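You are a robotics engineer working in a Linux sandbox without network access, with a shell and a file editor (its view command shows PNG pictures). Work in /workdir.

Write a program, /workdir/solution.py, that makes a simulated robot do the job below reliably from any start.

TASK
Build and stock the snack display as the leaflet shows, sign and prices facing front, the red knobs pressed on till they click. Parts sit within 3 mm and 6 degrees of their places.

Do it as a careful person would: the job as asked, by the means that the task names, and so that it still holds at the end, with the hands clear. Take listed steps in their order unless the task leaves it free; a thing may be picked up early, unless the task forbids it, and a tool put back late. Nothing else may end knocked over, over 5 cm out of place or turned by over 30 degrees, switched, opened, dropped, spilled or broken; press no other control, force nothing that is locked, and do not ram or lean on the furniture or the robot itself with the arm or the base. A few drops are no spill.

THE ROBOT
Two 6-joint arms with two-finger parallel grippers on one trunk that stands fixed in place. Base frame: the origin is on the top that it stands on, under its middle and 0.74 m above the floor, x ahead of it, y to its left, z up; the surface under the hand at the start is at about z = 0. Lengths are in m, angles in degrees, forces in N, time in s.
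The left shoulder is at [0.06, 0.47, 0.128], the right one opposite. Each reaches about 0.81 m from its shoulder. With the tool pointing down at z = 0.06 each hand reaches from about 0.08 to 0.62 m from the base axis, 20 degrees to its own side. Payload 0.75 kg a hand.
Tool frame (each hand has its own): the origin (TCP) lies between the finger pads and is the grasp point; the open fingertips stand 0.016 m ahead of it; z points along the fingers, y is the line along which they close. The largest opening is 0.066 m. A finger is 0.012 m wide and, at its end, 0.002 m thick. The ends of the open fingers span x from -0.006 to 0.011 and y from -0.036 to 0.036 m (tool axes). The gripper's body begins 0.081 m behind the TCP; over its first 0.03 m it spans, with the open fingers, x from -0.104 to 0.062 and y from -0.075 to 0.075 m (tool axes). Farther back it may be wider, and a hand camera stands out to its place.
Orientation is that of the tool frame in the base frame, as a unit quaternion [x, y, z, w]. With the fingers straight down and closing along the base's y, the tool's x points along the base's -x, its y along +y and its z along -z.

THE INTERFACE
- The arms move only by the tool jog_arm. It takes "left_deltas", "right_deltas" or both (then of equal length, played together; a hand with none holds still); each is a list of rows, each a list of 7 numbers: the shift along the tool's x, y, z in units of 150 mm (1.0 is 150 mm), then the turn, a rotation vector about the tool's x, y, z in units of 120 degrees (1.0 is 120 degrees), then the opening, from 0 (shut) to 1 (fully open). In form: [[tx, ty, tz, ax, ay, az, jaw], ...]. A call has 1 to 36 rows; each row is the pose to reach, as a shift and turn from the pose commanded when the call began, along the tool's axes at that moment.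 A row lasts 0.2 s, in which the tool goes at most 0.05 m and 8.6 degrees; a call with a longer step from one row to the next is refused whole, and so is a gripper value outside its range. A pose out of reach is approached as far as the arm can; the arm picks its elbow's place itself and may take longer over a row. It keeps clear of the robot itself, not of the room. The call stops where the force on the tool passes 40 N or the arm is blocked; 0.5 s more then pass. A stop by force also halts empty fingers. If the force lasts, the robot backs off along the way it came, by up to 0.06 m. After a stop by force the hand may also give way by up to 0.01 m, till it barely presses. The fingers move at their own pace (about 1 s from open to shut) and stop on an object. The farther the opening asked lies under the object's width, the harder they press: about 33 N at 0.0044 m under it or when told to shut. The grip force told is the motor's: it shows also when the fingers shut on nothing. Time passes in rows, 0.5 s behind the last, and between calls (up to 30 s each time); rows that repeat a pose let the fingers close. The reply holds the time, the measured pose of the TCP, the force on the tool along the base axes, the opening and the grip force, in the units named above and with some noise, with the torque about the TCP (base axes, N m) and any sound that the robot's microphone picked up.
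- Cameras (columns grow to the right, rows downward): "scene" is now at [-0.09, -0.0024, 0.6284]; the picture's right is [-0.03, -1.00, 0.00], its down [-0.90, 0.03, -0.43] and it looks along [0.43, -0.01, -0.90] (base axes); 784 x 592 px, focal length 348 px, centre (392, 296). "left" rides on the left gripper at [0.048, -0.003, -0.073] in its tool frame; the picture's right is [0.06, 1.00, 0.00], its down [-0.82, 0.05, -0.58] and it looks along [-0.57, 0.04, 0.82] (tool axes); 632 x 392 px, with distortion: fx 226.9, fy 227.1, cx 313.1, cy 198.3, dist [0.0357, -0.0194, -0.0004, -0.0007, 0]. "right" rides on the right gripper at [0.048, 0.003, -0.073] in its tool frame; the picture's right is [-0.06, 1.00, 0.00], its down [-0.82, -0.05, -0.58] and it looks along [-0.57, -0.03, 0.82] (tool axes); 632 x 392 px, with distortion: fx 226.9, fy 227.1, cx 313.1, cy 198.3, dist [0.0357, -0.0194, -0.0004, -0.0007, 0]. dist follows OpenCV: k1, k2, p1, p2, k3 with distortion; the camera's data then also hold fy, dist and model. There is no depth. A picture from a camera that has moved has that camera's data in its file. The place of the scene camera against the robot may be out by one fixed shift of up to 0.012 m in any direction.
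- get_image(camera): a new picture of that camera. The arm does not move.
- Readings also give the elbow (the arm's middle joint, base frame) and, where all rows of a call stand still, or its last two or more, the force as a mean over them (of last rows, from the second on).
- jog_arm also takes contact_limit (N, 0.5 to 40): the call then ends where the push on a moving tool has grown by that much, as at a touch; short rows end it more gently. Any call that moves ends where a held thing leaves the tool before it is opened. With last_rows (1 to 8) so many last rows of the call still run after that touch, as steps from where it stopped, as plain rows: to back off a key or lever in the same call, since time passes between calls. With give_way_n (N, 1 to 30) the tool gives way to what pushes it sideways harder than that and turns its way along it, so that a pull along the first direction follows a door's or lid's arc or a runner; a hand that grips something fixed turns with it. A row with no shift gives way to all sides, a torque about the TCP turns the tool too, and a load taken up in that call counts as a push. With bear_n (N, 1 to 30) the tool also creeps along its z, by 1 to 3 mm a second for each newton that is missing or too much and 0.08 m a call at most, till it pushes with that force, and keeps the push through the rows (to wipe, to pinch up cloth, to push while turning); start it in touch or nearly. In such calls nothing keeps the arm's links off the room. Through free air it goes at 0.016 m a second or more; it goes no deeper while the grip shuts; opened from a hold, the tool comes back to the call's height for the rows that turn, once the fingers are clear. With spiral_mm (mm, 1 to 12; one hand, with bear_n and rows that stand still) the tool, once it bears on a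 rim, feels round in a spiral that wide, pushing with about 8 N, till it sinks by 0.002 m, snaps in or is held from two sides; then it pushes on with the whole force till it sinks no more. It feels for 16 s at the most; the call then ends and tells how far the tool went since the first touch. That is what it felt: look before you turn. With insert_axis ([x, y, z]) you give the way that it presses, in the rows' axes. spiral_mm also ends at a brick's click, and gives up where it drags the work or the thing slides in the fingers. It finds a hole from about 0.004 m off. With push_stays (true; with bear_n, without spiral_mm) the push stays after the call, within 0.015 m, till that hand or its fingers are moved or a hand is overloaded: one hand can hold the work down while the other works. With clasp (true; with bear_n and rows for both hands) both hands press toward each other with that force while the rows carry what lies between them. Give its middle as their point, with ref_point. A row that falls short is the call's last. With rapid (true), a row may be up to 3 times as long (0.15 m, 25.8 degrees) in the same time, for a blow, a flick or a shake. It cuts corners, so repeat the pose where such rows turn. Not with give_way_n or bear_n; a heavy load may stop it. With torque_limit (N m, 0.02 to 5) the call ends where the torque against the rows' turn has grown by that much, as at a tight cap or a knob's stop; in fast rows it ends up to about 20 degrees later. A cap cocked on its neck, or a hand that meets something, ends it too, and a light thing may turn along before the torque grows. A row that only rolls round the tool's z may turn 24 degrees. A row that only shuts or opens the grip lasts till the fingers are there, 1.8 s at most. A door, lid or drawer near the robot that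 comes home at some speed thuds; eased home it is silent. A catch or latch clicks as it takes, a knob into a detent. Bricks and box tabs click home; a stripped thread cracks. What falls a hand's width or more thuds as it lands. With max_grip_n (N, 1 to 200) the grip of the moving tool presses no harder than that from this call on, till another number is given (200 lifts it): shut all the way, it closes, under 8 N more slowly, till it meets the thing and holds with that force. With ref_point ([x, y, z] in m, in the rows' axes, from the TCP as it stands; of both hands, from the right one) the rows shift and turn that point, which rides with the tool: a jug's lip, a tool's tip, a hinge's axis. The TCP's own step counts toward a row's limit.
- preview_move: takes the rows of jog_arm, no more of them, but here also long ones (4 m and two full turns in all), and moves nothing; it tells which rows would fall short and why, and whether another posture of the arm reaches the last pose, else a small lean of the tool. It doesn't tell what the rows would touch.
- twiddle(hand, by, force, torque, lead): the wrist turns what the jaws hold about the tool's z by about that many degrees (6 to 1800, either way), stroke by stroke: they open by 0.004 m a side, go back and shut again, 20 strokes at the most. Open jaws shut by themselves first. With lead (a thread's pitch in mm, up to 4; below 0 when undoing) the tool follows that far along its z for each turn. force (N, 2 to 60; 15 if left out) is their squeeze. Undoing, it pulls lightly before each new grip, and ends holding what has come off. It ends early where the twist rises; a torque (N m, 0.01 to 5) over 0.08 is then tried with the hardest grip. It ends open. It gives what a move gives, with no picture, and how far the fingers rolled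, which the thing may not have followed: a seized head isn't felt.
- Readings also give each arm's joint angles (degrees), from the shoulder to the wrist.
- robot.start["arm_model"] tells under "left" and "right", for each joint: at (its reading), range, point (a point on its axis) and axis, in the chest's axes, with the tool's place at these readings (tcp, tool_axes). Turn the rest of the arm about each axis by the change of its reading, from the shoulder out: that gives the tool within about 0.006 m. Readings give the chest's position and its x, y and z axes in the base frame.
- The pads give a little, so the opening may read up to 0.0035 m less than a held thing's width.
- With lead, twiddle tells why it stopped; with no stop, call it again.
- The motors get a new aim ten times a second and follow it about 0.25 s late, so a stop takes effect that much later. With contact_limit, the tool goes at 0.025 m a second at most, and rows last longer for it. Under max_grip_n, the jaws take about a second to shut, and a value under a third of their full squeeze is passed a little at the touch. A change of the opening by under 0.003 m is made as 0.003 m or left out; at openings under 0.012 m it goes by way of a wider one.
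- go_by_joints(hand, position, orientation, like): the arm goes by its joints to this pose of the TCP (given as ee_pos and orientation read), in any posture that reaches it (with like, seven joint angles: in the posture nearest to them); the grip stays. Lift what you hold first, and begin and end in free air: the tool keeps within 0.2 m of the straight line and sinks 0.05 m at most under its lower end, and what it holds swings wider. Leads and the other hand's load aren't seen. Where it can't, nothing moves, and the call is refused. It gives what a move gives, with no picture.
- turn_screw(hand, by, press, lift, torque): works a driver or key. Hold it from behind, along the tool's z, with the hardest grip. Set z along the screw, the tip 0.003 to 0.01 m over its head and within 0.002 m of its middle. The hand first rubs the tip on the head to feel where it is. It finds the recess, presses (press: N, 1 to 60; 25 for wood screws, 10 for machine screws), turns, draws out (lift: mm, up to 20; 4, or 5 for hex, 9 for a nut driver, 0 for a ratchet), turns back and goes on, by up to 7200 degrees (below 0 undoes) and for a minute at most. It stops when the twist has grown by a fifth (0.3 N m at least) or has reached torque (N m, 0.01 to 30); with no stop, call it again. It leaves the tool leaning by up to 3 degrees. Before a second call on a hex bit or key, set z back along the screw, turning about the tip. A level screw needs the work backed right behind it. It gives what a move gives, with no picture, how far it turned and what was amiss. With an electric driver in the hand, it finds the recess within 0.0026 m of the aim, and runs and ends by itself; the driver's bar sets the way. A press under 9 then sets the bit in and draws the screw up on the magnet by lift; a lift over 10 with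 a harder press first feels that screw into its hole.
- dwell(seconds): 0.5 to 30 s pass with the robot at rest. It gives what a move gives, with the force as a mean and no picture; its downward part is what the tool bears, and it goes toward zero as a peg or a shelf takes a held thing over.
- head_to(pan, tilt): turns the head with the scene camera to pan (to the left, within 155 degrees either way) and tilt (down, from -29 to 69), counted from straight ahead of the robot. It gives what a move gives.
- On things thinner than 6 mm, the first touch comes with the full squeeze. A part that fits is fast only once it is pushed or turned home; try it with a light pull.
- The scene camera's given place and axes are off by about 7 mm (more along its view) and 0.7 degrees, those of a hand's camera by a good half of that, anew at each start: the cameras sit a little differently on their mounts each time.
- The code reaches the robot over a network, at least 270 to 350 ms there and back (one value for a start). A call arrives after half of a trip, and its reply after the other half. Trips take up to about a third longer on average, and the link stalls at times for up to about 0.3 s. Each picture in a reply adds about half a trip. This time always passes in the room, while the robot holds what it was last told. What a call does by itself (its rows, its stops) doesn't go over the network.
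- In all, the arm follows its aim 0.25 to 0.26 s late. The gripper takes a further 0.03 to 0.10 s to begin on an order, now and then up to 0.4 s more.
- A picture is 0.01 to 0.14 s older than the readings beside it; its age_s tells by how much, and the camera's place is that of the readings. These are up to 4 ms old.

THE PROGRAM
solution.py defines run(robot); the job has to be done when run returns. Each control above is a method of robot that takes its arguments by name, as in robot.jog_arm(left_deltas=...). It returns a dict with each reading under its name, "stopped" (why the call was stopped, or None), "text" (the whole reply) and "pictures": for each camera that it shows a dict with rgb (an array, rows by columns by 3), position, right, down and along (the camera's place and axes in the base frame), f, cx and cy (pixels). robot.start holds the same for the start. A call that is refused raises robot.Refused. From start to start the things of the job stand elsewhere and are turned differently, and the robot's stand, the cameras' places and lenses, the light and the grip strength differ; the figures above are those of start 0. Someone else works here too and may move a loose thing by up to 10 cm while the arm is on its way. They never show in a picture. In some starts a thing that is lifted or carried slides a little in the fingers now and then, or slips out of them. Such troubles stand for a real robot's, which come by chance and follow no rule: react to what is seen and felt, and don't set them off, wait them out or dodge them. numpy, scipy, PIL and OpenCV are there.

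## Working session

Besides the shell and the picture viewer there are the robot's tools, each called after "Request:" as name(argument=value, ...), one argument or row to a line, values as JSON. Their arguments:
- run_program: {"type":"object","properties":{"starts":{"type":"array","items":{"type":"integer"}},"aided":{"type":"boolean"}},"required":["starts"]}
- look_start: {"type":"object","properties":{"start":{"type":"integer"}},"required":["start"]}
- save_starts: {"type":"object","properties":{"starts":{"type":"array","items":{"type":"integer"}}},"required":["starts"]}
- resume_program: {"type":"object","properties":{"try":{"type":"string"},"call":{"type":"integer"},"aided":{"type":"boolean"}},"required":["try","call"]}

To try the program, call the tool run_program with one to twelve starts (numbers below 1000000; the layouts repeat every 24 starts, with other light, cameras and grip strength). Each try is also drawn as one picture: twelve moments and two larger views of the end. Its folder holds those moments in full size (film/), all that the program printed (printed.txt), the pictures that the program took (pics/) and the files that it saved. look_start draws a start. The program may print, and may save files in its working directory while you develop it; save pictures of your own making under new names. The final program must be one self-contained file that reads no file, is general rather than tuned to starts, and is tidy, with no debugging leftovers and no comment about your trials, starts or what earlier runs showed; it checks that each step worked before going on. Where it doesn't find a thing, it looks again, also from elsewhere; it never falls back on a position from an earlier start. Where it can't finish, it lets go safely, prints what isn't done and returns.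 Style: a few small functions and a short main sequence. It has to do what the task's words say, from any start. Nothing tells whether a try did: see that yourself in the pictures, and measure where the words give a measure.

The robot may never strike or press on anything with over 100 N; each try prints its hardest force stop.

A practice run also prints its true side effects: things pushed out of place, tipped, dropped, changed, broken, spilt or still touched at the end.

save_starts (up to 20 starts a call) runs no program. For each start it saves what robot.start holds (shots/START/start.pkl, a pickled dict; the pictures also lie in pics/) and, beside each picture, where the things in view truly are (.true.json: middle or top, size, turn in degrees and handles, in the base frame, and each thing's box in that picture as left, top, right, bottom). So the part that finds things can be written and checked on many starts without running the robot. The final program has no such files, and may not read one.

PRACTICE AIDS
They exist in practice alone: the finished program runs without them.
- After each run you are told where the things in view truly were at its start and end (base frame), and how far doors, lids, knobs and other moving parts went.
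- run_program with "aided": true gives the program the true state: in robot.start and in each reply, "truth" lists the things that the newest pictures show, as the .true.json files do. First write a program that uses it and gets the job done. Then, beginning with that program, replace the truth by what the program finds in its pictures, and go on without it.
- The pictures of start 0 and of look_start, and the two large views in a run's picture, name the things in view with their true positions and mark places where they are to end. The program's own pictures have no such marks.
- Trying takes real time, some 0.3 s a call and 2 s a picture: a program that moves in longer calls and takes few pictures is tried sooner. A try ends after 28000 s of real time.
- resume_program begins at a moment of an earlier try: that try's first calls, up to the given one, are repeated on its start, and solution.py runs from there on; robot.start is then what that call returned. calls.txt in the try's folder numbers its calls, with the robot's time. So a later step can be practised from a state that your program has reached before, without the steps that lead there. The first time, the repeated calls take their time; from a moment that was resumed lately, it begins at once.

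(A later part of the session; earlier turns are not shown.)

Request:
run_program(
  starts=[48,49,50,51,52,53,54,55,56,57,58,59],
)

```text
start 48: the program ran to its end; ended at 1248 s after 588 calls; force stops 0; side effects: none; picture: runs/027_start48/film.png
truly, at the start (base frame, m): display plinth middle [0.348, -0.066, 0.018], turned -87.0 degrees; riser middle [0.176, 0.012, 0.027], turned -144.0 degrees; bag shelf middle [0.004, 0.265, 0.012], turned 115.0 degrees; pink mini bag middle [0.245, -0.288, 0.04], turned 56.0 degrees; green mini bag middle [0.335, -0.423, 0.04], turned -132.0 degrees; blue mini bag middle [0.097, -0.302, 0.04], turned 164.0 degrees; sign mast middle [0.423, -0.231, 0.104], turned -82.0 degrees; riser middle [0.082, -0.051, 0.027], turned 103.0 degrees; bag shelf middle [0.311, 0.36, 0.012], turned -77.0 degrees; pink mini bag middle [0.415, -0.43, 0.04], turned -34.0 degrees; green mini bag middle [0.154, -0.201, 0.04], turned 37.0 degrees; blue mini bag middle [0.259, -0.453, 0.04], turned 123.0 degrees; sign mast middle [0.425, -0.349, 0.104], turned -67.0 degrees; header sign middle [0.5, 0.264, 0.028], turned 81.0 degrees; pink price tag middle [0.382, -0.518, 0.016], turned 153.0 degrees; green price tag middle [0.266, -0.365, 0.016], turned 44.0 degrees
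truly, at the end (base frame, m): display plinth middle [0.348, -0.066, 0.018], turned -87.0 degrees; riser middle [0.366, 0.044, 0.049], turned -30.0 degrees; bag shelf middle [0.372, -0.064, 0.074], turned -87.0 degrees; pink mini bag middle [0.308, -0.002, 0.07], turned -87.0 degrees; green mini bag middle [0.372, -0.063, 0.11], turned 94.0 degrees; blue mini bag middle [0.317, -0.135, 0.07], turned 93.0 degrees; sign mast middle [0.421, 0.036, 0.114], turned 48.0 degrees; riser middle [0.378, -0.172, 0.049], turned -89.0 degrees; bag shelf middle [0.312, -0.069, 0.034], turned 93.0 degrees; pink mini bag middle [0.368, 0.003, 0.11], turned -87.0 degrees; green mini bag middle [0.313, -0.069, 0.07], turned -86.0 degrees; blue mini bag middle [0.375, -0.129, 0.11], turned -86.0 degrees; sign mast middle [0.432, -0.16, 0.114], turned -21.0 degrees; header sign middle [0.427, -0.061, 0.178], turned -87.0 degrees; pink price tag middle [0.263, -0.005, 0.026], turned -87.0 degrees; green price tag middle [0.266, -0.07, 0.026], turned -86.0 degrees
Trouble: the knob is not where it was
The display is built and stocked.

start 49: the program ran to its end; ended at 1908 s after 966 calls; force stops 0; side effects: none; picture: runs/027_start49/film.png
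truly, at the start (base frame, m): display plinth middle [0.39, 0.008, 0.018], turned -89.0 degrees; riser middle [0.173, 0.304, 0.027], turned -127.0 degrees; bag shelf middle [0.368, 0.336, 0.012], turned 93.0 degrees; pink mini bag middle [0.358, -0.31, 0.04], turned -100.0 degrees; green mini bag middle [0.225, -0.48, 0.04], turned -107.0 degrees; blue mini bag middle [0.215, 0.075, 0.04], turned -166.0 degrees; sign mast middle [0.391, -0.165, 0.104], turned -89.0 degrees; riser middle [0.072, 0.113, 0.027], turned -174.0 degrees; bag shelf middle [0.58, 0.22, 0.012], turned -105.0 degrees; pink mini bag middle [0.464, -0.288, 0.04], turned 16.0 degrees; green mini bag middle [0.064, -0.282, 0.04], turned 15.0 degrees; blue mini bag middle [0.185, -0.272, 0.04], turned 166.0 degrees; sign mast middle [0.44, -0.2, 0.104], turned -78.0 degrees; header sign middle [0.467, 0.365, 0.028], turned 103.0 degrees; pink price tag middle [0.368, -0.242, 0.016], turned 48.0 degrees; green price tag middle [0.321, -0.178, 0.016], turned -166.0 degrees
truly, at the end (base frame, m): display plinth middle [0.39, 0.008, 0.018], turned -89.0 degrees; riser middle [0.413, 0.117, 0.049], turned 132.0 degrees; bag shelf middle [0.354, 0.007, 0.034], turned -89.0 degrees; pink mini bag middle [0.354, 0.073, 0.07], turned 90.0 degrees; green mini bag middle [0.413, 0.009, 0.11], turned 91.0 degrees; blue mini bag middle [0.413, -0.057, 0.11], turned 91.0 degrees; sign mast middle [0.467, 0.108, 0.114], turned -14.0 degrees; riser middle [0.415, -0.099, 0.049], turned -49.0 degrees; bag shelf middle [0.413, 0.009, 0.074], turned -89.0 degrees; pink mini bag middle [0.413, 0.075, 0.11], turned -89.0 degrees; green mini bag middle [0.354, 0.008, 0.07], turned 91.0 degrees; blue mini bag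 middle [0.356, -0.059, 0.07], turned -89.0 degrees; sign mast middle [0.47, -0.088, 0.114], turned -46.0 degrees; header sign middle [0.469, 0.01, 0.178], turned -89.0 degrees; pink price tag middle [0.308, 0.074, 0.026], turned -89.0 degrees; green price tag middle [0.309, 0.007, 0.026], turned -89.0 degrees
Trouble: the knob has slipped out of the fingers
Trouble: the shelf has slipped out of the fingers
Trouble: the right arm was right hand out of reach, approached as far as the arm can
Trouble: the pink bag has shifted in the fingers
The display is built and stocked.

start 50: the program ran to its end; ended at 2025 s after 940 calls; force stops 0; side effects: none; picture: runs/027_start50/film.png
truly, at the start (base frame, m): display plinth middle [0.269, -0.06, 0.018], turned -4.0 degrees; riser middle [0.243, 0.206, 0.027], turned -19.0 degrees; bag shelf middle [0.322, 0.232, 0.012], turned -90.0 degrees; pink mini bag middle [0.501, -0.072, 0.04], turned -100.0 degrees; green mini bag middle [0.336, -0.376, 0.04], turned 175.0 degrees; blue mini bag middle [0.528, 0.019, 0.04], turned -53.0 degrees; sign mast middle [0.443, -0.209, 0.104], turned -111.0 degrees; riser middle [0.389, 0.097, 0.027], turned 178.0 degrees; bag shelf middle [0.404, 0.259, 0.012], turned -91.0 degrees; pink mini bag middle [0.136, -0.246, 0.04], turned 104.0 degrees; green mini bag middle [0.473, -0.438, 0.04], turned -145.0 degrees; blue mini bag middle [0.212, -0.494, 0.04], turned 85.0 degrees; sign mast middle [0.484, -0.281, 0.104], turned -79.0 degrees; header sign middle [0.526, 0.341, 0.028], turned 48.0 degrees; pink price tag middle [0.362, -0.234, 0.016], turned 151.0 degrees; green price tag middle [0.436, -0.259, 0.016], turned -77.0 degrees
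truly, at the end (base frame, m): display plinth middle [0.269, -0.06, 0.018], turned -4.0 degrees; riser middle [0.379, -0.043, 0.049], turned 68.0 degrees; bag shelf middle [0.271, -0.037, 0.074], turned -4.0 degrees; pink mini bag middle [0.203, -0.073, 0.07], turned -4.0 degrees; green mini bag middle [0.268, -0.096, 0.07], turned -4.0 degrees; blue mini bag middle [0.338, -0.041, 0.11], turned -4.0 degrees; sign mast middle [0.176, 0.024, 0.114], turned 58.0 degrees; riser middle [0.163, -0.029, 0.049], turned -94.0 degrees; bag shelf middle [0.267, -0.096, 0.034], turned -4.0 degrees; pink mini bag middle [0.206, -0.031, 0.11], turned -4.0 degrees; green mini bag middle [0.272, -0.037, 0.11], turned -4.0 degrees; blue mini bag middle [0.212, -0.494, 0.04], turned 85.0 degrees; sign mast middle [0.372, 0.011, 0.114], turned 79.0 degrees; header sign middle [0.275, 0.017, 0.178], turned -4.0 degrees; pink price tag middle [0.362, -0.234, 0.016], turned 151.0 degrees; green price tag middle [0.436, -0.259, 0.016], turned -77.0 degrees
Trouble: the pink bag does not sit in its place
Trouble: the pink bag is not where it was
Trouble: the pink bag is not to be found
Trouble: the pink bag is not to be found
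Trouble: the pink bag is not to be found
Trouble: the pink bag is not to be found
Trouble: no hand can take the pink bag
Trouble: no hand can take the pink bag
Not in place: lower pink bag, lower blue bag, pink tag, green tag, blue tag

start 51: the program ran to its end; ended at 1610 s after 761 calls; force stops 0; side effects: none; picture: runs/027_start51/film.png
truly, at the start (base frame, m): display plinth middle [0.387, 0.062, 0.018], turned -100.0 degrees; riser middle [0.201, 0.075, 0.027], turned 141.0 degrees; bag shelf middle [0.326, 0.359, 0.012], turned -92.0 degrees; pink mini bag middle [0.178, -0.201, 0.04], turned -143.0 degrees; green mini bag middle [0.215, -0.321, 0.04], turned 75.0 degrees; blue mini bag middle [0.262, -0.417, 0.04], turned 99.0 degrees; sign mast middle [0.491, -0.168, 0.104], turned -61.0 degrees; riser middle [0.474, 0.253, 0.027], turned -90.0 degrees; bag shelf middle [0.394, 0.373, 0.012], turned -92.0 degrees; pink mini bag middle [0.475, -0.264, 0.04], turned -94.0 degrees; green mini bag middle [0.385, -0.144, 0.04], turned -143.0 degrees; blue mini bag middle [0.31, -0.272, 0.04], turned 43.0 degrees; sign mast middle [0.413, -0.202, 0.104], turned -59.0 degrees; header sign middle [0.588, 0.368, 0.028], turned -45.0 degrees; pink price tag middle [0.195, -0.13, 0.016], turned 55.0 degrees; green price tag middle [0.345, -0.355, 0.016], turned -44.0 degrees
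truly, at the end (base frame, m): display plinth middle [0.387, 0.062, 0.018], turned -100.0 degrees; riser middle [0.392, -0.048, 0.049], turned 26.0 degrees; bag shelf middle [0.41, 0.058, 0.074], turned 80.0 degrees; pink mini bag middle [0.361, 0.133, 0.07], turned 80.0 degrees; green mini bag middle [0.351, 0.069, 0.07], turned -99.0 degrees; blue mini bag middle [0.341, 0.003, 0.07], turned -99.0 degrees; sign mast middle [0.447, -0.048, 0.114], turned 55.0 degrees; riser middle [0.428, 0.164, 0.049], turned -62.0 degrees; bag shelf middle [0.351, 0.068, 0.034], turned 81.0 degrees; pink mini bag middle [0.421, 0.124, 0.11], turned -100.0 degrees; green mini bag middle [0.409, 0.058, 0.11], turned -100.0 degrees; blue mini bag middle [0.399, -0.006, 0.11], turned -100.0 degrees; sign mast middle [0.48, 0.145, 0.114], turned 155.0 degrees; header sign middle [0.464, 0.049, 0.178], turned -100.0 degrees; pink price tag middle [0.317, 0.14, 0.026], turned -100.0 degrees; green price tag middle [0.306, 0.075, 0.026], turned -100.0 degrees
Trouble: the mast does not go in
Trouble: the knob is not where it was
The display is built and stocked.

start 52: the program ran to its end; ended at 1595 s after 765 calls; force stops 0; side effects: none; picture: runs/027_start52/film.png
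truly, at the start (base frame, m): display plinth middle [0.321, 0.014, 0.018], turned 91.0 degrees; riser middle [-0.014, 0.2, 0.027], turned 104.0 degrees; bag shelf middle [0.289, 0.29, 0.012], turned -89.0 degrees; pink mini bag middle [0.024, -0.287, 0.04], turned 159.0 degrees; green mini bag middle [0.175, -0.244, 0.04], turned 162.0 degrees; blue mini bag middle [0.246, -0.466, 0.04], turned 89.0 degrees; sign mast middle [0.382, -0.239, 0.104], turned -115.0 degrees; riser middle [0.138, 0.047, 0.027], turned 63.0 degrees; bag shelf middle [0.385, 0.334, 0.012], turned 99.0 degrees; pink mini bag middle [0.268, -0.303, 0.04], turned 162.0 degrees; green mini bag middle [0.378, -0.319, 0.04], turned 178.0 degrees; blue mini bag middle [0.158, -0.081, 0.04], turned 103.0 degrees; sign mast middle [0.327, -0.221, 0.104], turned -105.0 degrees; header sign middle [0.546, 0.221, 0.028], turned 97.0 degrees; pink price tag middle [0.095, -0.232, 0.016], turned -7.0 degrees; green price tag middle [0.09, -0.021, 0.016], turned 113.0 degrees
truly, at the end (base frame, m): display plinth middle [0.321, 0.014, 0.018], turned 91.0 degrees; bag shelf middle [0.297, 0.014, 0.074], turned -88.0 degrees; pink mini bag middle [0.359, -0.05, 0.07], turned 92.0 degrees; green mini bag middle [0.356, 0.016, 0.07], turned 92.0 degrees; blue mini bag middle [0.356, 0.08, 0.07], turned -88.0 degrees; sign mast middle [0.24, 0.11, 0.114], turned -100.0 degrees; riser middle [0.3, -0.094, 0.049], turned 98.0 degrees; bag shelf middle [0.357, 0.015, 0.034], turned 92.0 degrees; pink mini bag middle [0.3, -0.052, 0.11], turned 92.0 degrees; green mini bag middle [0.297, 0.014, 0.11], turned -88.0 degrees; blue mini bag middle [0.295, 0.08, 0.11], turned 92.0 degrees; sign mast middle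 [0.245, -0.086, 0.114], turned 46.0 degrees; header sign middle [0.243, 0.012, 0.178], turned 91.0 degrees; pink price tag middle [0.405, -0.05, 0.026], turned 91.0 degrees; green price tag middle [0.403, 0.016, 0.026], turned 92.0 degrees; blue price tag middle [0.401, 0.082, 0.026], turned 91.0 degrees
Trouble: the fingers shut on 7 mm, which is not the pink bag
The display is built and stocked.

start 53: the program ran to its end; ended at 1172 s after 545 calls; force stops 0; side effects: none; picture: runs/027_start53/film.png
truly, at the start (base frame, m): display plinth middle [0.277, 0.057, 0.018], turned -80.0 degrees; riser middle [0.081, 0.29, 0.027], turned 139.0 degrees; bag shelf middle [0.227, 0.367, 0.012], turned -91.0 degrees; pink mini bag middle [0.345, -0.39, 0.04], turned -135.0 degrees; green mini bag middle [0.23, -0.303, 0.04], turned 80.0 degrees; blue mini bag middle [0.374, -0.278, 0.04], turned 176.0 degrees; sign mast middle [0.308, -0.127, 0.104], turned -108.0 degrees; riser middle [0.029, 0.115, 0.027], turned 176.0 degrees; bag shelf middle [0.326, 0.402, 0.012], turned -88.0 degrees; pink mini bag middle [0.135, -0.177, 0.04], turned -105.0 degrees; green mini bag middle [0.023, -0.25, 0.04], turned -93.0 degrees; blue mini bag middle [0.272, -0.403, 0.04], turned 55.0 degrees; sign mast middle [0.318, -0.177, 0.104], turned -111.0 degrees; header sign middle [0.477, 0.261, 0.028], turned -113.0 degrees; pink price tag middle [0.094, 0.037, 0.016], turned -33.0 degrees; green price tag middle [0.193, -0.184, 0.016], turned -84.0 degrees
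truly, at the end (base frame, m): display plinth middle [0.277, 0.057, 0.018], turned -80.0 degrees; riser middle [0.282, 0.168, 0.049], turned -100.0 degrees; bag shelf middle [0.3, 0.062, 0.074], turned 100.0 degrees; pink mini bag middle [0.288, 0.127, 0.11], turned 100.0 degrees; green mini bag middle [0.299, 0.062, 0.11], turned -80.0 degrees; blue mini bag middle [0.374, -0.278, 0.04], turned 176.0 degrees; sign mast middle [0.396, 0.147, 0.087], turned -102.0 degrees; riser middle [0.319, -0.045, 0.049], turned -57.0 degrees; bag shelf middle [0.241, 0.05, 0.034], turned -80.0 degrees; pink mini bag middle [0.135, -0.177, 0.04], turned -105.0 degrees; green mini bag middle [0.023, -0.25, 0.04], turned -93.0 degrees; blue mini bag middle [0.272, -0.403, 0.04], turned 55.0 degrees; sign mast middle [0.418, -0.048, 0.092], turned -122.0 degrees; header sign middle [0.46, 0.057, 0.125], turned -84.0 degrees; pink price tag middle [0.094, 0.037, 0.016], turned -33.0 degrees; green price tag middle [0.193, -0.184, 0.016], turned -84.0 degrees
Trouble: the shelf is not where it was
Trouble: the right arm was right hand out of reach, approached as far as the arm can
Trouble: the header is not where it was
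Trouble: the header is not where it was
Trouble: the header is not where it was
Trouble: the header is not where it was
Trouble: the header is not where it was
Trouble: the header is not where it was
Trouble: the header is not where it was
Trouble: the header is not where it was
Trouble: the header is not where it was
Trouble: the header is not where it was
Trouble: the header is not where it was
Trouble: the header is not where it was
Not in place: header, upper blue bag, lower green bag, lower pink bag, lower blue bag, pink tag, green tag, blue tag

start 54: the program ran to its end; ended at 1401 s after 691 calls; force stops 0; side effects: none; picture: runs/027_start54/film.png
truly, at the start (base frame, m): display plinth middle [0.335, 0.017, 0.018], turned -88.0 degrees; riser middle [0.035, 0.114, 0.027], turned -40.0 degrees; bag shelf middle [0.27, 0.323, 0.012], turned -88.0 degrees; pink mini bag middle [0.336, -0.269, 0.04], turned -123.0 degrees; green mini bag middle [0.03, -0.266, 0.04], turned 89.0 degrees; blue mini bag middle [0.246, -0.194, 0.04], turned 143.0 degrees; sign mast middle [0.336, -0.153, 0.104], turned -89.0 degrees; riser middle [0.15, -0.061, 0.027], turned 129.0 degrees; bag shelf middle [0.367, 0.309, 0.012], turned -87.0 degrees; pink mini bag middle [0.094, -0.318, 0.04], turned -94.0 degrees; green mini bag middle [0.183, -0.351, 0.04], turned 48.0 degrees; blue mini bag middle [0.094, -0.176, 0.04], turned 32.0 degrees; sign mast middle [0.417, -0.19, 0.104], turned -96.0 degrees; header sign middle [0.524, 0.256, 0.028], turned 34.0 degrees; pink price tag middle [0.283, -0.439, 0.016], turned 39.0 degrees; green price tag middle [0.175, 0.111, 0.016], turned 92.0 degrees
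truly, at the end (base frame, m): display plinth middle [0.335, 0.017, 0.018], turned -88.0 degrees; riser middle [0.363, -0.089, 0.049], turned 77.0 degrees; bag shelf middle [0.358, 0.019, 0.074], turned 92.0 degrees; pink mini bag middle [0.356, 0.085, 0.11], turned 93.0 degrees; green mini bag middle [0.358, 0.02, 0.11], turned -88.0 degrees; blue mini bag middle [0.302, -0.049, 0.07], turned -88.0 degrees; sign mast middle [0.409, 0.119, 0.114], turned -84.0 degrees; riser middle [0.354, 0.127, 0.049], turned -36.0 degrees; bag shelf middle [0.299, 0.016, 0.034], turned 93.0 degrees; pink mini bag middle [0.296, 0.083, 0.07], turned 92.0 degrees; green mini bag middle [0.3, 0.017, 0.07], turned -87.0 degrees; blue mini bag middle [0.361, -0.046, 0.11], turned -88.0 degrees; sign mast middle [0.417, -0.077, 0.114], turned -95.0 degrees; header sign middle [0.413, 0.021, 0.178], turned -88.0 degrees; pink price tag middle [0.25, 0.08, 0.026], turned -88.0 degrees; green price tag middle [0.254, 0.014, 0.026], turned -88.0 degrees
The display is built and stocked.

start 55: the program ran to its end; ended at 1594 s after 720 calls; force stops 0; side effects: none; picture: runs/027_start55/film.png
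truly, at the start (base frame, m): display plinth middle [0.415, 0.09, 0.018], turned -178.0 degrees; riser middle [0.187, 0.16, 0.027], turned 61.0 degrees; bag shelf middle [0.332, 0.361, 0.012], turned -92.0 degrees; pink mini bag middle [0.175, 0.03, 0.04], turned -152.0 degrees; green mini bag middle [0.301, -0.384, 0.04], turned 116.0 degrees; blue mini bag middle [0.338, -0.092, 0.04], turned 71.0 degrees; sign mast middle [0.417, -0.096, 0.104], turned -83.0 degrees; riser middle [0.224, 0.227, 0.027], turned 175.0 degrees; bag shelf middle [0.424, 0.353, 0.012], turned -91.0 degrees; pink mini bag middle [0.447, -0.4, 0.04], turned -67.0 degrees; green mini bag middle [0.479, -0.271, 0.04], turned -68.0 degrees; blue mini bag middle [0.245, -0.03, 0.04], turned -77.0 degrees; sign mast middle [0.361, -0.181, 0.104], turned -112.0 degrees; header sign middle [0.543, 0.357, 0.028], turned 90.0 degrees; pink price tag middle [0.074, -0.109, 0.016], turned -33.0 degrees; green price tag middle [0.107, 0.034, 0.016], turned -161.0 degrees
truly, at the end (base frame, m): display plinth middle [0.415, 0.09, 0.018], turned -178.0 degrees; bag shelf middle [0.415, 0.066, 0.074], turned 2.0 degrees; pink mini bag middle [0.482, 0.069, 0.11], turned 2.0 degrees; green mini bag middle [0.416, 0.067, 0.11], turned -178.0 degrees; blue mini bag middle [0.35, 0.065, 0.11], turned 2.0 degrees; sign mast middle [0.516, 0.015, 0.114], turned -74.0 degrees; riser middle [0.308, 0.062, 0.049], turned -12.0 degrees; bag shelf middle [0.413, 0.126, 0.034], turned 2.0 degrees; pink mini bag middle [0.479, 0.129, 0.07], turned 2.0 degrees; green mini bag middle [0.414, 0.127, 0.07], turned 2.0 degrees; blue mini bag middle [0.348, 0.124, 0.07], turned -178.0 degrees; sign mast middle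 [0.32, 0.008, 0.114], turned -104.0 degrees; header sign middle [0.418, 0.011, 0.178], turned -178.0 degrees; pink price tag middle [0.478, 0.174, 0.026], turned -178.0 degrees; green price tag middle [0.412, 0.171, 0.026], turned -178.0 degrees; blue price tag middle [0.346, 0.169, 0.026], turned -179.0 degrees
Trouble: the riser is not where it was
Trouble: the blue bag has slipped out of the fingers
The display is built and stocked.

start 56: the program ran to its end; ended at 1210 s after 593 calls; force stops 0; side effects: none; picture: runs/027_start56/film.png
truly, at the start (base frame, m): display plinth middle [0.292, 0.036, 0.018], turned 13.0 degrees; riser middle [0.157, 0.23, 0.027], turned -1.0 degrees; bag shelf middle [0.265, 0.308, 0.012], turned -91.0 degrees; pink mini bag middle [0.346, -0.332, 0.04], turned -15.0 degrees; green mini bag middle [0.34, -0.458, 0.04], turned -42.0 degrees; blue mini bag middle [0.51, 0.0, 0.04], turned -60.0 degrees; sign mast middle [0.372, -0.136, 0.104], turned -106.0 degrees; riser middle [0.514, 0.294, 0.027], turned 172.0 degrees; bag shelf middle [0.342, 0.308, 0.012], turned -90.0 degrees; pink mini bag middle [0.24, -0.352, 0.04], turned -68.0 degrees; green mini bag middle [0.199, -0.211, 0.04], turned 52.0 degrees; blue mini bag middle [0.042, -0.203, 0.04], turned 180.0 degrees; sign mast middle [0.35, -0.276, 0.104], turned -71.0 degrees; header sign middle [0.48, 0.387, 0.028], turned -20.0 degrees; pink price tag middle [0.418, -0.308, 0.016], turned -58.0 degrees; green price tag middle [0.14, -0.162, 0.016], turned -135.0 degrees
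truly, at the end (base frame, m): display plinth middle [0.292, 0.036, 0.018], turned 13.0 degrees; bag shelf middle [0.286, 0.059, 0.074], turned -167.0 degrees; pink mini bag middle [0.221, 0.045, 0.11], turned -167.0 degrees; green mini bag middle [0.299, 0.002, 0.07], turned -167.0 degrees; blue mini bag middle [0.351, 0.075, 0.11], turned 13.0 degrees; sign mast middle [0.37, 0.134, 0.114], turned -123.0 degrees; riser middle [0.181, 0.035, 0.049], turned 75.0 degrees; bag shelf middle [0.299, 0.001, 0.034], turned -167.0 degrees; pink mini bag middle [0.234, -0.013, 0.07], turned -167.0 degrees; green mini bag middle [0.285, 0.06, 0.11], turned 13.0 degrees; blue mini bag middle [0.363, 0.016, 0.07], turned 13.0 degrees; sign mast middle [0.178, 0.089, 0.114], turned -55.0 degrees; header sign middle [0.275, 0.111, 0.178], turned 13.0 degrees; pink price tag middle [0.246, -0.059, 0.026], turned 13.0 degrees; green price tag middle [0.31, -0.044, 0.026], turned 13.0 degrees; blue price tag middle [0.375, -0.029, 0.026], turned 13.0 degrees
Trouble: the pink tag is not where it was
The display is built and stocked.

start 57: the program ran to its end; ended at 1539 s after 730 calls; force stops 1, the hardest at 40 N; side effects: none; picture: runs/027_start57/film.png
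truly, at the start (base frame, m): display plinth middle [0.359, 0.072, 0.018], turned -91.0 degrees; riser middle [0.164, 0.288, 0.027], turned -64.0 degrees; bag shelf middle [0.318, 0.401, 0.012], turned -86.0 degrees; pink mini bag middle [0.322, -0.352, 0.04], turned -80.0 degrees; green mini bag middle [0.096, 0.022, 0.04], turned -82.0 degrees; blue mini bag middle [0.238, -0.257, 0.04], turned -76.0 degrees; sign mast middle [0.43, -0.103, 0.104], turned -95.0 degrees; riser middle [0.464, 0.318, 0.027], turned 145.0 degrees; bag shelf middle [0.402, 0.378, 0.012], turned -90.0 degrees; pink mini bag middle [0.355, -0.442, 0.04], turned -10.0 degrees; green mini bag middle [0.126, -0.105, 0.04], turned -55.0 degrees; blue mini bag middle [0.44, -0.394, 0.04], turned 117.0 degrees; sign mast middle [0.415, -0.216, 0.104], turned -66.0 degrees; header sign middle [0.612, 0.399, 0.028], turned 91.0 degrees; pink price tag middle [0.269, -0.115, 0.016], turned -48.0 degrees; green price tag middle [0.169, 0.224, 0.016], turned 73.0 degrees
truly, at the end (base frame, m): display plinth middle [0.359, 0.072, 0.018], turned -91.0 degrees; riser middle [0.38, -0.036, 0.049], turned 153.0 degrees; bag shelf middle [0.382, 0.072, 0.074], turned 89.0 degrees; pink mini bag middle [0.383, 0.137, 0.11], turned 89.0 degrees; green mini bag middle [0.323, 0.073, 0.07], turned 89.0 degrees; blue mini bag middle [0.38, 0.005, 0.11], turned 89.0 degrees; sign mast middle [0.44, 0.168, 0.114], turned -119.0 degrees; bag shelf middle [0.323, 0.073, 0.034], turned 89.0 degrees; pink mini bag middle [0.324, 0.14, 0.07], turned 89.0 degrees; green mini bag middle [0.382, 0.072, 0.11], turned 89.0 degrees; blue mini bag middle [0.323, 0.007, 0.07], turned 89.0 degrees; sign mast middle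 [0.435, -0.028, 0.114], turned 66.0 degrees; header sign middle [0.438, 0.07, 0.178], turned -91.0 degrees; pink price tag middle [0.279, 0.14, 0.026], turned -91.0 degrees; green price tag middle [0.278, 0.074, 0.026], turned -92.0 degrees; blue price tag middle [0.276, 0.008, 0.026], turned -91.0 degrees
Trouble: the left arm was stopped in row 16 (left hand): the force on the tool passed its limit at 40 N (the readings are from after the stop); the commanded pose is now the measured one
The display is built and stocked.

start 58: the program ran to its end; ended at 1613 s after 804 calls; force stops 0; side effects: none; picture: runs/027_start58/film.png
truly, at the start (base frame, m): display plinth middle [0.362, -0.012, 0.018], turned -93.0 degrees; riser middle [0.189, 0.213, 0.027], turned -75.0 degrees; bag shelf middle [0.312, 0.319, 0.012], turned 88.0 degrees; pink mini bag middle [0.24, -0.446, 0.04], turned -59.0 degrees; green mini bag middle [0.437, -0.34, 0.04], turned -69.0 degrees; blue mini bag middle [0.07, -0.19, 0.04], turned 119.0 degrees; sign mast middle [0.426, -0.219, 0.104], turned -122.0 degrees; riser middle [0.217, 0.067, 0.027], turned -122.0 degrees; bag shelf middle [0.414, 0.355, 0.012], turned -90.0 degrees; pink mini bag middle [0.268, -0.269, 0.04], turned -107.0 degrees; green mini bag middle [0.512, 0.14, 0.04], turned 53.0 degrees; blue mini bag middle [0.358, -0.258, 0.04], turned 13.0 degrees; sign mast middle [0.456, -0.274, 0.104], turned -74.0 degrees; header sign middle [0.555, 0.351, 0.028], turned 148.0 degrees; pink price tag middle [0.405, -0.466, 0.016], turned -168.0 degrees; green price tag middle [0.37, -0.311, 0.016], turned 131.0 degrees
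truly, at the end (base frame, m): display plinth middle [0.362, -0.012, 0.018], turned -93.0 degrees; riser middle [0.379, -0.121, 0.049], turned 87.0 degrees; bag shelf middle [0.385, -0.013, 0.074], turned -93.0 degrees; pink mini bag middle [0.388, 0.053, 0.11], turned 87.0 degrees; green mini bag middle [0.384, -0.013, 0.11], turned -93.0 degrees; blue mini bag middle [0.322, -0.076, 0.07], turned -93.0 degrees; sign mast middle [0.445, 0.081, 0.114], turned -5.0 degrees; riser middle [0.391, 0.094, 0.049], turned -56.0 degrees; bag shelf middle [0.325, -0.011, 0.034], turned 87.0 degrees; pink mini bag middle [0.329, 0.056, 0.07], turned 87.0 degrees; green mini bag middle [0.324, -0.011, 0.07], turned 87.0 degrees; blue mini bag middle [0.38, -0.079, 0.11], turned -93.0 degrees; sign mast middle [0.434, -0.115, 0.114], turned 79.0 degrees; header sign middle [0.44, -0.017, 0.178], turned -93.0 degrees; pink price tag middle [0.284, 0.059, 0.026], turned -93.0 degrees; green price tag middle [0.28, -0.007, 0.026], turned -93.0 degrees
Trouble: the right arm cannot reach that far
The display is built and stocked.

start 59: the program ran to its end; ended at 1674 s after 755 calls; force stops 1, the hardest at 40 N; side effects: none; picture: runs/027_start59/film.png
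truly, at the start (base frame, m): display plinth middle [0.426, 0.1, 0.018], turned -179.0 degrees; riser middle [0.232, 0.276, 0.027], turned -33.0 degrees; bag shelf middle [0.328, 0.511, 0.012], turned -88.0 degrees; pink mini bag middle [0.296, -0.121, 0.04], turned 55.0 degrees; green mini bag middle [0.439, -0.417, 0.04], turned 34.0 degrees; blue mini bag middle [0.249, 0.007, 0.04], turned 114.0 degrees; sign mast middle [0.4, -0.185, 0.104], turned -72.0 degrees; riser middle [0.498, 0.271, 0.027], turned 56.0 degrees; bag shelf middle [0.414, 0.342, 0.012], turned -92.0 degrees; pink mini bag middle [0.141, -0.336, 0.04], turned 9.0 degrees; green mini bag middle [0.187, -0.192, 0.04], turned 74.0 degrees; blue mini bag middle [0.315, -0.045, 0.04], turned -160.0 degrees; sign mast middle [0.4, -0.081, 0.104], turned -110.0 degrees; header sign middle [0.607, 0.327, 0.028], turned -93.0 degrees; pink price tag middle [0.321, -0.201, 0.016], turned -117.0 degrees; green price tag middle [0.463, -0.079, 0.016], turned -137.0 degrees
truly, at the end (base frame, m): display plinth middle [0.426, 0.1, 0.018], turned -179.0 degrees; riser middle [0.319, 0.075, 0.049], turned 102.0 degrees; bag shelf middle [0.426, 0.076, 0.074], turned 1.0 degrees; pink mini bag middle [0.493, 0.078, 0.11], turned 1.0 degrees; green mini bag middle [0.426, 0.077, 0.11], turned 1.0 degrees; blue mini bag middle [0.36, 0.075, 0.11], turned 1.0 degrees; sign mast middle [0.33, 0.021, 0.114], turned -73.0 degrees; bag shelf middle [0.426, 0.136, 0.034], turned 1.0 degrees; pink mini bag middle [0.492, 0.138, 0.07], turned 1.0 degrees; green mini bag middle [0.426, 0.136, 0.07], turned 1.0 degrees; blue mini bag middle [0.359, 0.135, 0.07], turned -178.0 degrees; sign mast middle [0.526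, 0.023, 0.114], turned -99.0 degrees; header sign middle [0.428, 0.022, 0.178], turned -179.0 degrees; pink price tag middle [0.492, 0.182, 0.026], turned -179.0 degrees; green price tag middle [0.426, 0.181, 0.026], turned -179.0 degrees; blue price tag middle [0.36, 0.18, 0.026], turned -179.0 degrees
Trouble: the green tag is not where it was
Trouble: the left arm was stopped in row 20 (left hand): the force on the tool passed its limit at 40 N (the readings are from after the stop); the commanded pose is now the measured one
The display is built and stocked.
```

```bash
cd /workdir; awk '/===== lower pink bag/{k++} k==1' runs/027_start50/log.txt | cut -c1-230 | head -60
```

```text
 616 1299.0 ===== lower pink bag
 616 1299.0 glance
 617 1299.0    look
 617 1299.0    sits [ 0.3 -0.5 -2.1  0.1 -0.   0.1] True
 617 1299.0 pick pink bag [502. -72.  40.] right w52@0,76 lean-20 cost2.7
 619 1305.9    grip 66.0 -> 66.0 0.1 tool moved [-0.1 -0.  -0. ]
 621 1312.4    look pink_bag:okW(e0.45 p0.79 s11 n147 d6.9/1.7)
 625 1322.4    approached [ 2.7 -0.   3.2  0.1  0.2 -0.2] in 4
 626 1324.5    grip 0.0 -> 50.8 9.6 tool moved [-1.2 -0.5 -3.6]
 628 1326.6    look pink_bag:okWW(e0.64 p0.85 s15 n173 d3.5/13.4)
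 628 1326.6    in hand [-0.9  3.5  4.2 -7.3  0.5 11. ]
 628 1326.6 insert [-4.5  4.5 11.6 16.5  7.5  0. ]
 630 1334.7    look plinth:ok(e0.85 p0.77 s1 n91 d0.3/0.1) shelf:ok(e0.91 p0.53 s1 n520 d0.6/0.1) pink_bag:ok(e0.67 p0.90 s11 n175 d2.0/0.9)
 630 1334.7    probed [-22.1, 4.4, 33.2, 20.9, 6.7, -0.0] F [-0.4, -0.8, -2.2] came over
 631 1338.4    probed [-5.9, 5.7, 22.7, 16.8, 7.4, 0.4] F [-2.2, -4.2, -0.3] lined up False
 633 1340.1    look plinth:ok(e0.80 p0.98 s1 n129 d0.2/0.1) shelf:ok(e0.89 p0.42 s1 n514 d0.5/0.0) pink_bag:ok(e0.68 p0.91 s0 n174 d0.2/0.1) knob:NO(e0.39 p0.31 s0 n34 d0.3/0.1)
 633 1340.1    probed [-3.0, 5.9, 11.4, 16.6, 7.1, 0.1] F [-2.4, -4.3, -1.4] lined up True
 639 1349.4    look plinth:ok(e0.73 p0.69 s1 n275 d0.2/0.1) shelf:ok(e0.85 p0.38 s1 n496 d0.3/0.3) pink_bag:okW(e0.78 p0.95 s9 n147 d5.2/3.9)
 639 1349.4    roll [-3.7,3.3,7.0] [-0.7,0.1,2.0] [1.6,-2.1,-0.8] [2.7,-0.7,-3.4] [2.3,0.9,-6.2]
 639 1349.4    probed [2.5, -1.8, -2.0, 2.4, 0.1, -3.4] F [-1.2, -3.3, 1.8] rolled False
 641 1354.3    look plinth:ok(e0.80 p0.93 s0 n89 d0.1/0.1) shelf:ok(e0.88 p0.41 s0 n546 d0.4/0.0) pink_bag:okW(e0.72 p0.88 s1 n183 d2.6/3.4)
 641 1354.3    probed [-3.1, 3.2, 9.9, 13.3, 7.2, 0.1] F [-1.6, -3.8, 1.4] lined up False
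 643 1358.1    look plinth:ok(e0.81 p0.87 s0 n79 d0.1/0.1) shelf:ok(e0.89 p0.43 s0 n532 d0.3/0.1) pink_bag:ok(e0.71 p0.84 s0 n183 d0.2/0.1) knob:NO(e0.42 p0.25 s0 n53 d0.2/0.1)
 643 1358.1    probed [-3.7, 3.3, 10.6, 16.5, 7.5, 0.5] F [-1.1, -3.1, 0.0] lined up True
 649 1366.9    look plinth:ok(e0.83 p0.69 s0 n151 d0.2/0.1) shelf:ok(e0.86 p0.38 s1 n551 d0.6/0.2) pink_bag:okW(e0.82 p0.95 s2 n151 d2.6/2.3)
 649 1366.9    roll [-2.8,3.2,6.7] [-1.4,1.1,3.6] [-0.2,0.4,0.5] [0.1,1.6,-1.6] [1.9,4.0,-3.7]
 649 1366.9    probed [2.1, 2.2, -2.1, -0.1, -0.0, -1.9] F [-0.3, -2.6, 3.8] rolled False
 650 1372.4    probed [-5.1, -3.9, 17.7, -16.8, 7.3, -0.1] F [1.1, 4.7, 1.0] lined up False
 652 1374.1    look plinth:ok(e0.79 p0.70 s1 n239 d0.3/0.1) shelf:ok(e0.82 p0.38 s1 n494 d0.5/0.2) pink_bag:okW(e0.86 p0.69 s2 n172 d4.3/2.7)
 652 1374.1    probed [-4.4, -6.1, 7.2, -14.4, 6.9, -1.2] F [2.8, 4.7, -0.4] lined up False
 654 1378.2    look plinth:ok(e0.82 p0.62 s1 n214 d0.1/0.1) shelf:ok(e0.82 p0.38 s0 n495 d0.2/0.1) pink_bag:ok(e0.82 p0.87 s11 n168 d1.6/1.5)
 654 1378.2    probed [-1.6, -3.8, 10.7, -15.0, 7.0, -0.1] F [2.4, 5.5, 0.0] lined up False
 656 1382.0    look plinth:ok(e0.80 p0.67 s1 n249 d0.3/0.0) shelf:ok(e0.86 p0.37 s1 n459 d0.2/0.1) pink_bag:ok(e0.85 p0.87 s0 n167 d0.2/0.1)
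 656 1382.0    probed [-2.6, -7.0, 10.1, -16.4, 6.9, -0.0] F [2.6, 5.7, 0.7] lined up False
 662 1390.3    look plinth:ok(e0.82 p0.58 s0 n156 d0.1/0.1) shelf:ok(e0.88 p0.37 s0 n518 d0.3/0.1) pink_bag:ok(e0.82 p0.87 s0 n132 d0.6/0.4)
 662 1390.3    roll [-4.1,-2.6,7.6] [0.6,-1.0,4.2] [1.9,0.9,1.2] [1.7,1.5,-2.8] [3.0,-0.2,-6.6]
 662 1390.3    probed [4.0, -1.2, -7.3, -0.2, -0.6, 0.3] F [1.9, 3.9, -0.6] rolled True
 664 1393.9    look plinth:ok(e0.85 p0.53 s0 n130 d0.0/0.1) shelf:ok(e0.84 p0.36 s1 n564 d0.3/0.1) pink_bag:okW(e0.60 p0.49 s6 n177 d9.5/9.4)
 666 1398.3    look plinth:ok(e0.86 p0.86 s0 n67 d0.2/0.0) shelf:ok(e0.83 p0.39 s0 n570 d0.3/0.0) pink_bag:okW(e0.84 p0.78 s8 n152 d8.4/4.6)
 666 1398.3    probed [4.4, -1.6, -2.8, -1.4, -0.5, -3.7] F [1.0, 3.7, 2.8] sunk False
 668 1402.8    look plinth:ok(e0.88 p0.39 s0 n99 d0.1/0.0) shelf:ok(e0.82 p0.34 s1 n546 d0.4/0.1) pink_bag:ok(e0.86 p0.69 s3 n179 d0.3/1.6)
 668 1402.8    probed [-3.9, -3.8, 12.4, -16.8, 6.8, -1.3] F [2.6, 3.8, 0.0] lined up True
 674 1411.8    look plinth:ok(e0.94 p0.29 s1 n18 d0.3/0.0) shelf:ok(e0.89 p0.10 s2 n567 d0.7/0.3) pink_bag:ok(e0.84 p0.23 s2 n136 d1.0/0.9)
 674 1411.8    roll [-3.3,-3.6,9.1] [-0.3,-2.0,3.7] [2.4,0.5,0.3] [0.8,1.7,-2.2] [0.9,2.2,-7.3]
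 674 1411.8    probed [1.7, 4.0, -7.9, 1.5, -0.6, -0.2] F [2.2, 5.0, -0.3] rolled True
 676 1415.3    look plinth:ok(e0.87 p0.06 s2 n65 d0.4/0.1) shelf:ok(e0.87 p0.02 s3 n552 d0.7/0.3) pink_bag:okW(e0.82 p0.21 s4 n113 d9.7/6.2)
 676 1415.3    probed [2.3, 7.5, -22.5, 6.2, -1.3, 0.4] F [0.8, 1.4, 2.5] sunk False
 677 1421.2    probed [6.3, -5.6, 18.9, -9.9, -4.7, -0.1] F [1.0, 4.7, -0.4] lined up False
 679 1422.9    look plinth:ok(e0.91 p0.59 s1 n119 d0.4/0.1) shelf:ok(e0.86 p0.35 s2 n507 d0.4/0.4) pink_bag:ok(e0.79 p0.86 s14 n166 d3.5/3.0)
 679 1422.9    probed [5.8, -2.2, 10.6, -6.8, -5.1, -0.3] F [0.6, 3.9, 0.5] lined up False
 681 1427.0    look plinth:ok(e0.88 p0.69 s0 n161 d0.2/0.0) shelf:ok(e0.85 p0.38 s0 n494 d0.1/0.1) pink_bag:ok(e0.81 p0.87 s0 n163 d0.3/0.2)
 681 1427.0    probed [6.2, -5.3, 7.2, -9.7, -4.6, -0.2] F [1.6, 4.5, 1.0] lined up False
 683 1430.3    look plinth:ok(e0.90 p0.74 s1 n150 d0.2/0.1) shelf:ok(e0.83 p0.38 s0 n519 d0.2/0.0) pink_bag:ok(e0.82 p0.86 s0 n163 d0.1/0.2)
 683 1430.3    probed [5.4, -4.2, 9.9, -9.6, -4.4, -0.2] F [0.7, 3.7, 0.3] lined up True
 689 1439.0    look plinth:ok(e0.88 p0.88 s1 n89 d0.2/0.1) shelf:ok(e0.83 p0.34 s0 n550 d0.3/0.1) pink_bag:ok(e0.80 p0.82 s0 n124 d0.2/0.1)
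 689 1439.0    roll [3.0,-4.2,2.3] [1.6,-0.1,0.7] [-1.3,1.4,-1.3] [-2.4,1.0,-6.4] [-1.9,1.5,-7.1]
 689 1439.0    probed [-1.0, 1.1, -7.5, 0.4, -0.1, 0.4] F [1.4, 4.4, 1.9] rolled True
 691 1442.6    look plinth:ok(e0.89 p0.83 s1 n72 d0.3/0.1) shelf:ok(e0.79 p0.33 s1 n552 d0.4/0.1) pink_bag:okW(e0.70 p0.72 s3 n136 d9.7/8.4)
 693 1446.6    look plinth:ok(e0.96 p0.36 s0 n17 d0.1/0.0) shelf:ok(e0.80 p0.08 s1 n523 d0.5/0.0) pink_bag:okW(e0.86 p0.71 s2 n142 d5.8/6.3)
 693 1446.6    probed [-0.8, -2.1, -9.2, -5.3, -0.1, 0.1] F [2.4, 4.5, 2.6] sunk False
```

```bash
cd /workdir && grep -n "=====\|TROUBLE\|LEANS\|header:NO\|mast:NO" runs/027_start53/log.txt | cut -c1-200 | head -50
```

```text
15:  21   57.9 ===== prepare
23:  29   81.5 ===== left mast
55:  57  157.7 ===== right mast
85:  83  205.8 ===== header
117: 116  268.9 ===== left knob
147: 145  331.7 ===== right knob
176: 175  391.2 ===== left riser
205: 203  446.4 ===== right riser
239: 237  507.6 ===== lower shelf
247: 244  524.2 TROUBLE in pick : the shelf is not where it was
257: 249  535.2 ===== lower shelf
287: 277  589.7 ===== prepare
289: 277  589.7 ===== upper shelf
332: 320  678.5 ===== upper green bag
351: 339  725.1    look plinth:ok(e0.96 p0.24 s4 n30 d1.0/0.2) header:NO(e0.14 p0.00 s0 n86 d0.3/0.0) shelf:ok(e0.75 p1.00 s0 n713 d0.1/0.0) green_bag:ok(e0.80 p1.00 s0 n189 d0.0/0.1)
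359: 351  746.8    look plinth:unseen header:NO(e0.11 p0.27 s4 n120 d2.1/0.1) shelf:unseen green_bag:okWW(e0.48 p0.63 s7 n113 d23.5/16.7) knob:NO(e0.00 p0.00 s0 n59 d0.0/0.0)
362: 352  749.2 TROUBLE in must_follow : the right arm was right hand out of reach, approached as far as the arm can
365: 354  751.6    look header:NO(e0.23 p0.22 s1 n73 d0.5/0.2) knob:NO(e0.10 p0.11 s0 n26 d0.1/0.0) mast:NO(e0.39 p0.72 s0 n28 d0.1/0.0)
367: 356  760.5    look header:NO(e0.19 p0.25 s1 n133 d0.2/0.4) shelf:NO(e0.76 p1.00 s53 n249 d2.9/1.1) green_bag:NO(e0.36 p0.96 s13 n80 d3.7/1.4) knob:NO(e0.18 p0.00 s0 n27 d0.0/0.0) knob:NO(e0.10 p0
373: 363  775.7 ===== upper green bag
375: 364  775.7    look header:NO(e0.22 p0.26 s2 n133 d0.5/0.2) knob:NO(e0.19 p0.00 s0 n27 d0.2/0.0) knob:NO(e0.08 p0.00 s0 n26 d0.0/0.0) mast:NO(e0.06 p0.00 s0 n29 d0.0/0.0) mast:NO(e0.39 p0.00 s0 n3
398: 393  851.5    look plinth:okW(e0.76 p0.70 s2 n30 d3.0/0.5) header:NO(e0.06 p0.26 s3 n161 d1.1/0.1) shelf:okW(e0.79 p1.00 s32 n624 d3.6/3.1) green_bag:ok(e0.91 p1.00 s2 n159 d0.7/0.6)
401: 396  856.2    look plinth:ok(e0.77 p0.40 s1 n32 d0.5/0.2) header:NO(e0.05 p0.24 s0 n169 d0.1/0.2) shelf:ok(e0.82 p1.00 s14 n646 d2.4/0.5) green_bag:ok(e0.87 p1.00 s0 n159 d0.1/0.1)
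403: 398  859.0    look plinth:okW(e0.89 p0.53 s1 n32 d1.5/0.5) header:NO(e0.05 p0.28 s1 n168 d0.4/0.1) shelf:ok(e0.84 p1.00 s3 n654 d0.4/0.1) green_bag:ok(e0.88 p1.00 s0 n159 d0.1/0.1)
405: 400  861.9    look plinth:ok(e0.87 p0.54 s1 n32 d0.4/0.2) header:NO(e0.05 p0.29 s1 n171 d0.6/0.1) shelf:ok(e0.81 p1.00 s4 n670 d1.2/0.5) green_bag:ok(e0.89 p1.00 s0 n159 d0.0/0.0)
414: 411  877.7    look plinth:ok(e0.75 p0.73 s0 n59 d0.2/0.1) header:NO(e0.06 p0.00 s2 n233 d0.7/0.4) shelf:NO(e0.49 p1.00 s62 n570 d3.7/0.4) green_bag:ok(e0.73 p1.00 s9 n124 d5.2/1.3)
416: 411  877.7 ===== upper pink bag
418: 412  877.7    look mast:NO(e0.36 p0.00 s0 n28 d0.0/0.0)
430: 428  918.2    look pink_bag:ok(e0.80 p0.95 s1 n141 d0.5/0.2) mast:NO(e0.08 p0.11 s0 n85 d0.1/0.0)
443: 444  959.3    look plinth:ok(e0.90 p0.93 s0 n51 d0.1/0.1) header:NO(e0.02 p0.00 s4 n132 d0.8/0.5) shelf:ok(e0.67 p0.99 s2 n468 d0.6/0.4) pink_bag:ok(e0.75 p1.00 s1 n194 d0.3/0.2)
445: 450  967.6    look plinth:unseen header:NO(e0.03 p0.10 s2 n137 d0.7/0.2) shelf:ok(e0.59 p0.97 s4 n336 d1.1/0.3) pink_bag:ok(e0.72 p0.99 s21 n167 d4.5/3.4) knob:NO(e0.00 p0.00 s0 n65 d0.0/0.0)
448: 452  972.5    look plinth:okW(e0.92 p0.77 s1 n15 d2.1/0.3) header:NO(e0.05 p0.00 s1 n129 d0.5/0.2) shelf:ok(e0.53 p0.96 s10 n292 d2.3/0.2) pink_bag:ok(e0.74 p1.00 s1 n198 d1.0/0.4) knob:NO(e0.02 
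450: 458  980.6    look plinth:unseen header:NO(e0.03 p0.11 s0 n117 d0.2/0.0) shelf:ok(e0.68 p0.96 s2 n325 d0.6/0.6) pink_bag:ok(e0.81 p1.00 s3 n163 d1.9/1.2) knob:NO(e0.00 p0.00 s0 n63 d0.0/0.0)
453: 460  984.2    look plinth:unseen header:NO(e0.03 p0.10 s1 n121 d0.5/0.2) shelf:ok(e0.65 p0.98 s9 n351 d0.8/0.7) pink_bag:ok(e0.82 p1.00 s5 n154 d1.0/0.3) knob:NO(e0.00 p0.00 s0 n57 d0.0/0.0)
457: 463  989.5    look plinth:unseen header:NO(e0.03 p0.13 s3 n113 d1.0/0.3) pink_bag:ok(e0.84 p1.00 s3 n143 d3.0/0.4) knob:NO(e0.00 p0.00 s0 n62 d0.0/0.0)
459: 463  989.5 ===== upper blue bag
461: 464  989.5    look header:NO(e0.23 p0.33 s0 n79 d0.3/0.1) knob:NO(e0.22 p0.00 s0 n27 d0.1/0.0) mast:NO(e0.30 p0.00 s0 n30 d0.0/0.0)
463: 464  989.5    LEANS [ -0.   38.3  -0.1 -15.4   0.3  -0.6]
466: 467 1000.3    look header:NOW(e0.18 p0.00 s6 n324 d5.0/0.8) mast:NO(e0.20 p0.00 s1 n72 d0.2/0.1)
467: 467 1000.3 TROUBLE in install : the header is not where it was
470: 468 1000.3    look knob:NO(e0.21 p0.00 s0 n27 d0.1/0.0) knob:NO(e0.13 p0.00 s0 n31 d0.0/0.0) mast:NO(e0.08 p0.00 s0 n44 d0.0/0.0) mast:NO(e0.37 p0.04 s0 n56 d0.1/0.0)
472: 470 1008.0    look knob:NO(e0.22 p0.00 s0 n27 d0.1/0.0) knob:NO(e0.08 p0.00 s0 n31 d0.0/0.0) mast:NO(e0.07 p0.00 s0 n43 d0.0/0.0) mast:NO(e0.36 p0.03 s0 n55 d0.0/0.0)
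473: 470 1008.0 ===== upper blue bag
475: 471 1008.0    look knob:NO(e0.24 p0.00 s0 n27 d0.1/0.0) knob:NO(e0.14 p0.00 s0 n31 d0.0/0.0) mast:NO(e0.07 p0.00 s0 n43 d0.0/0.0) mast:NO(e0.35 p0.04 s0 n55 d0.1/0.0)
477: 471 1008.0    LEANS [  0.1  38.9  -0.6 -16.3   0.7  -1.1]
481: 474 1015.8    look header:NO(e0.20 p0.00 s1 n237 d0.6/0.3) mast:NO(e0.20 p0.24 s0 n52 d0.0/0.0)
482: 474 1015.8 TROUBLE in install : the header is not where it was
485: 475 1015.8    look knob:NO(e0.24 p0.00 s0 n27 d0.1/0.0) knob:NO(e0.13 p0.00 s0 n31 d0.0/0.0) mast:NO(e0.07 p0.00 s0 n43 d0.0/0.0) mast:NO(e0.35 p0.03 s0 n55 d0.1/0.0)
487: 477 1023.0    look knob:NO(e0.21 p0.00 s0 n27 d0.1/0.0) knob:NO(e0.13 p0.00 s0 n31 d0.0/0.0) mast:NO(e0.08 p0.00 s0 n43 d0.0/0.0) mast:NO(e0.37 p0.03 s0 n55 d0.0/0.0)
488: 477 1023.0 ===== upper blue bag
```

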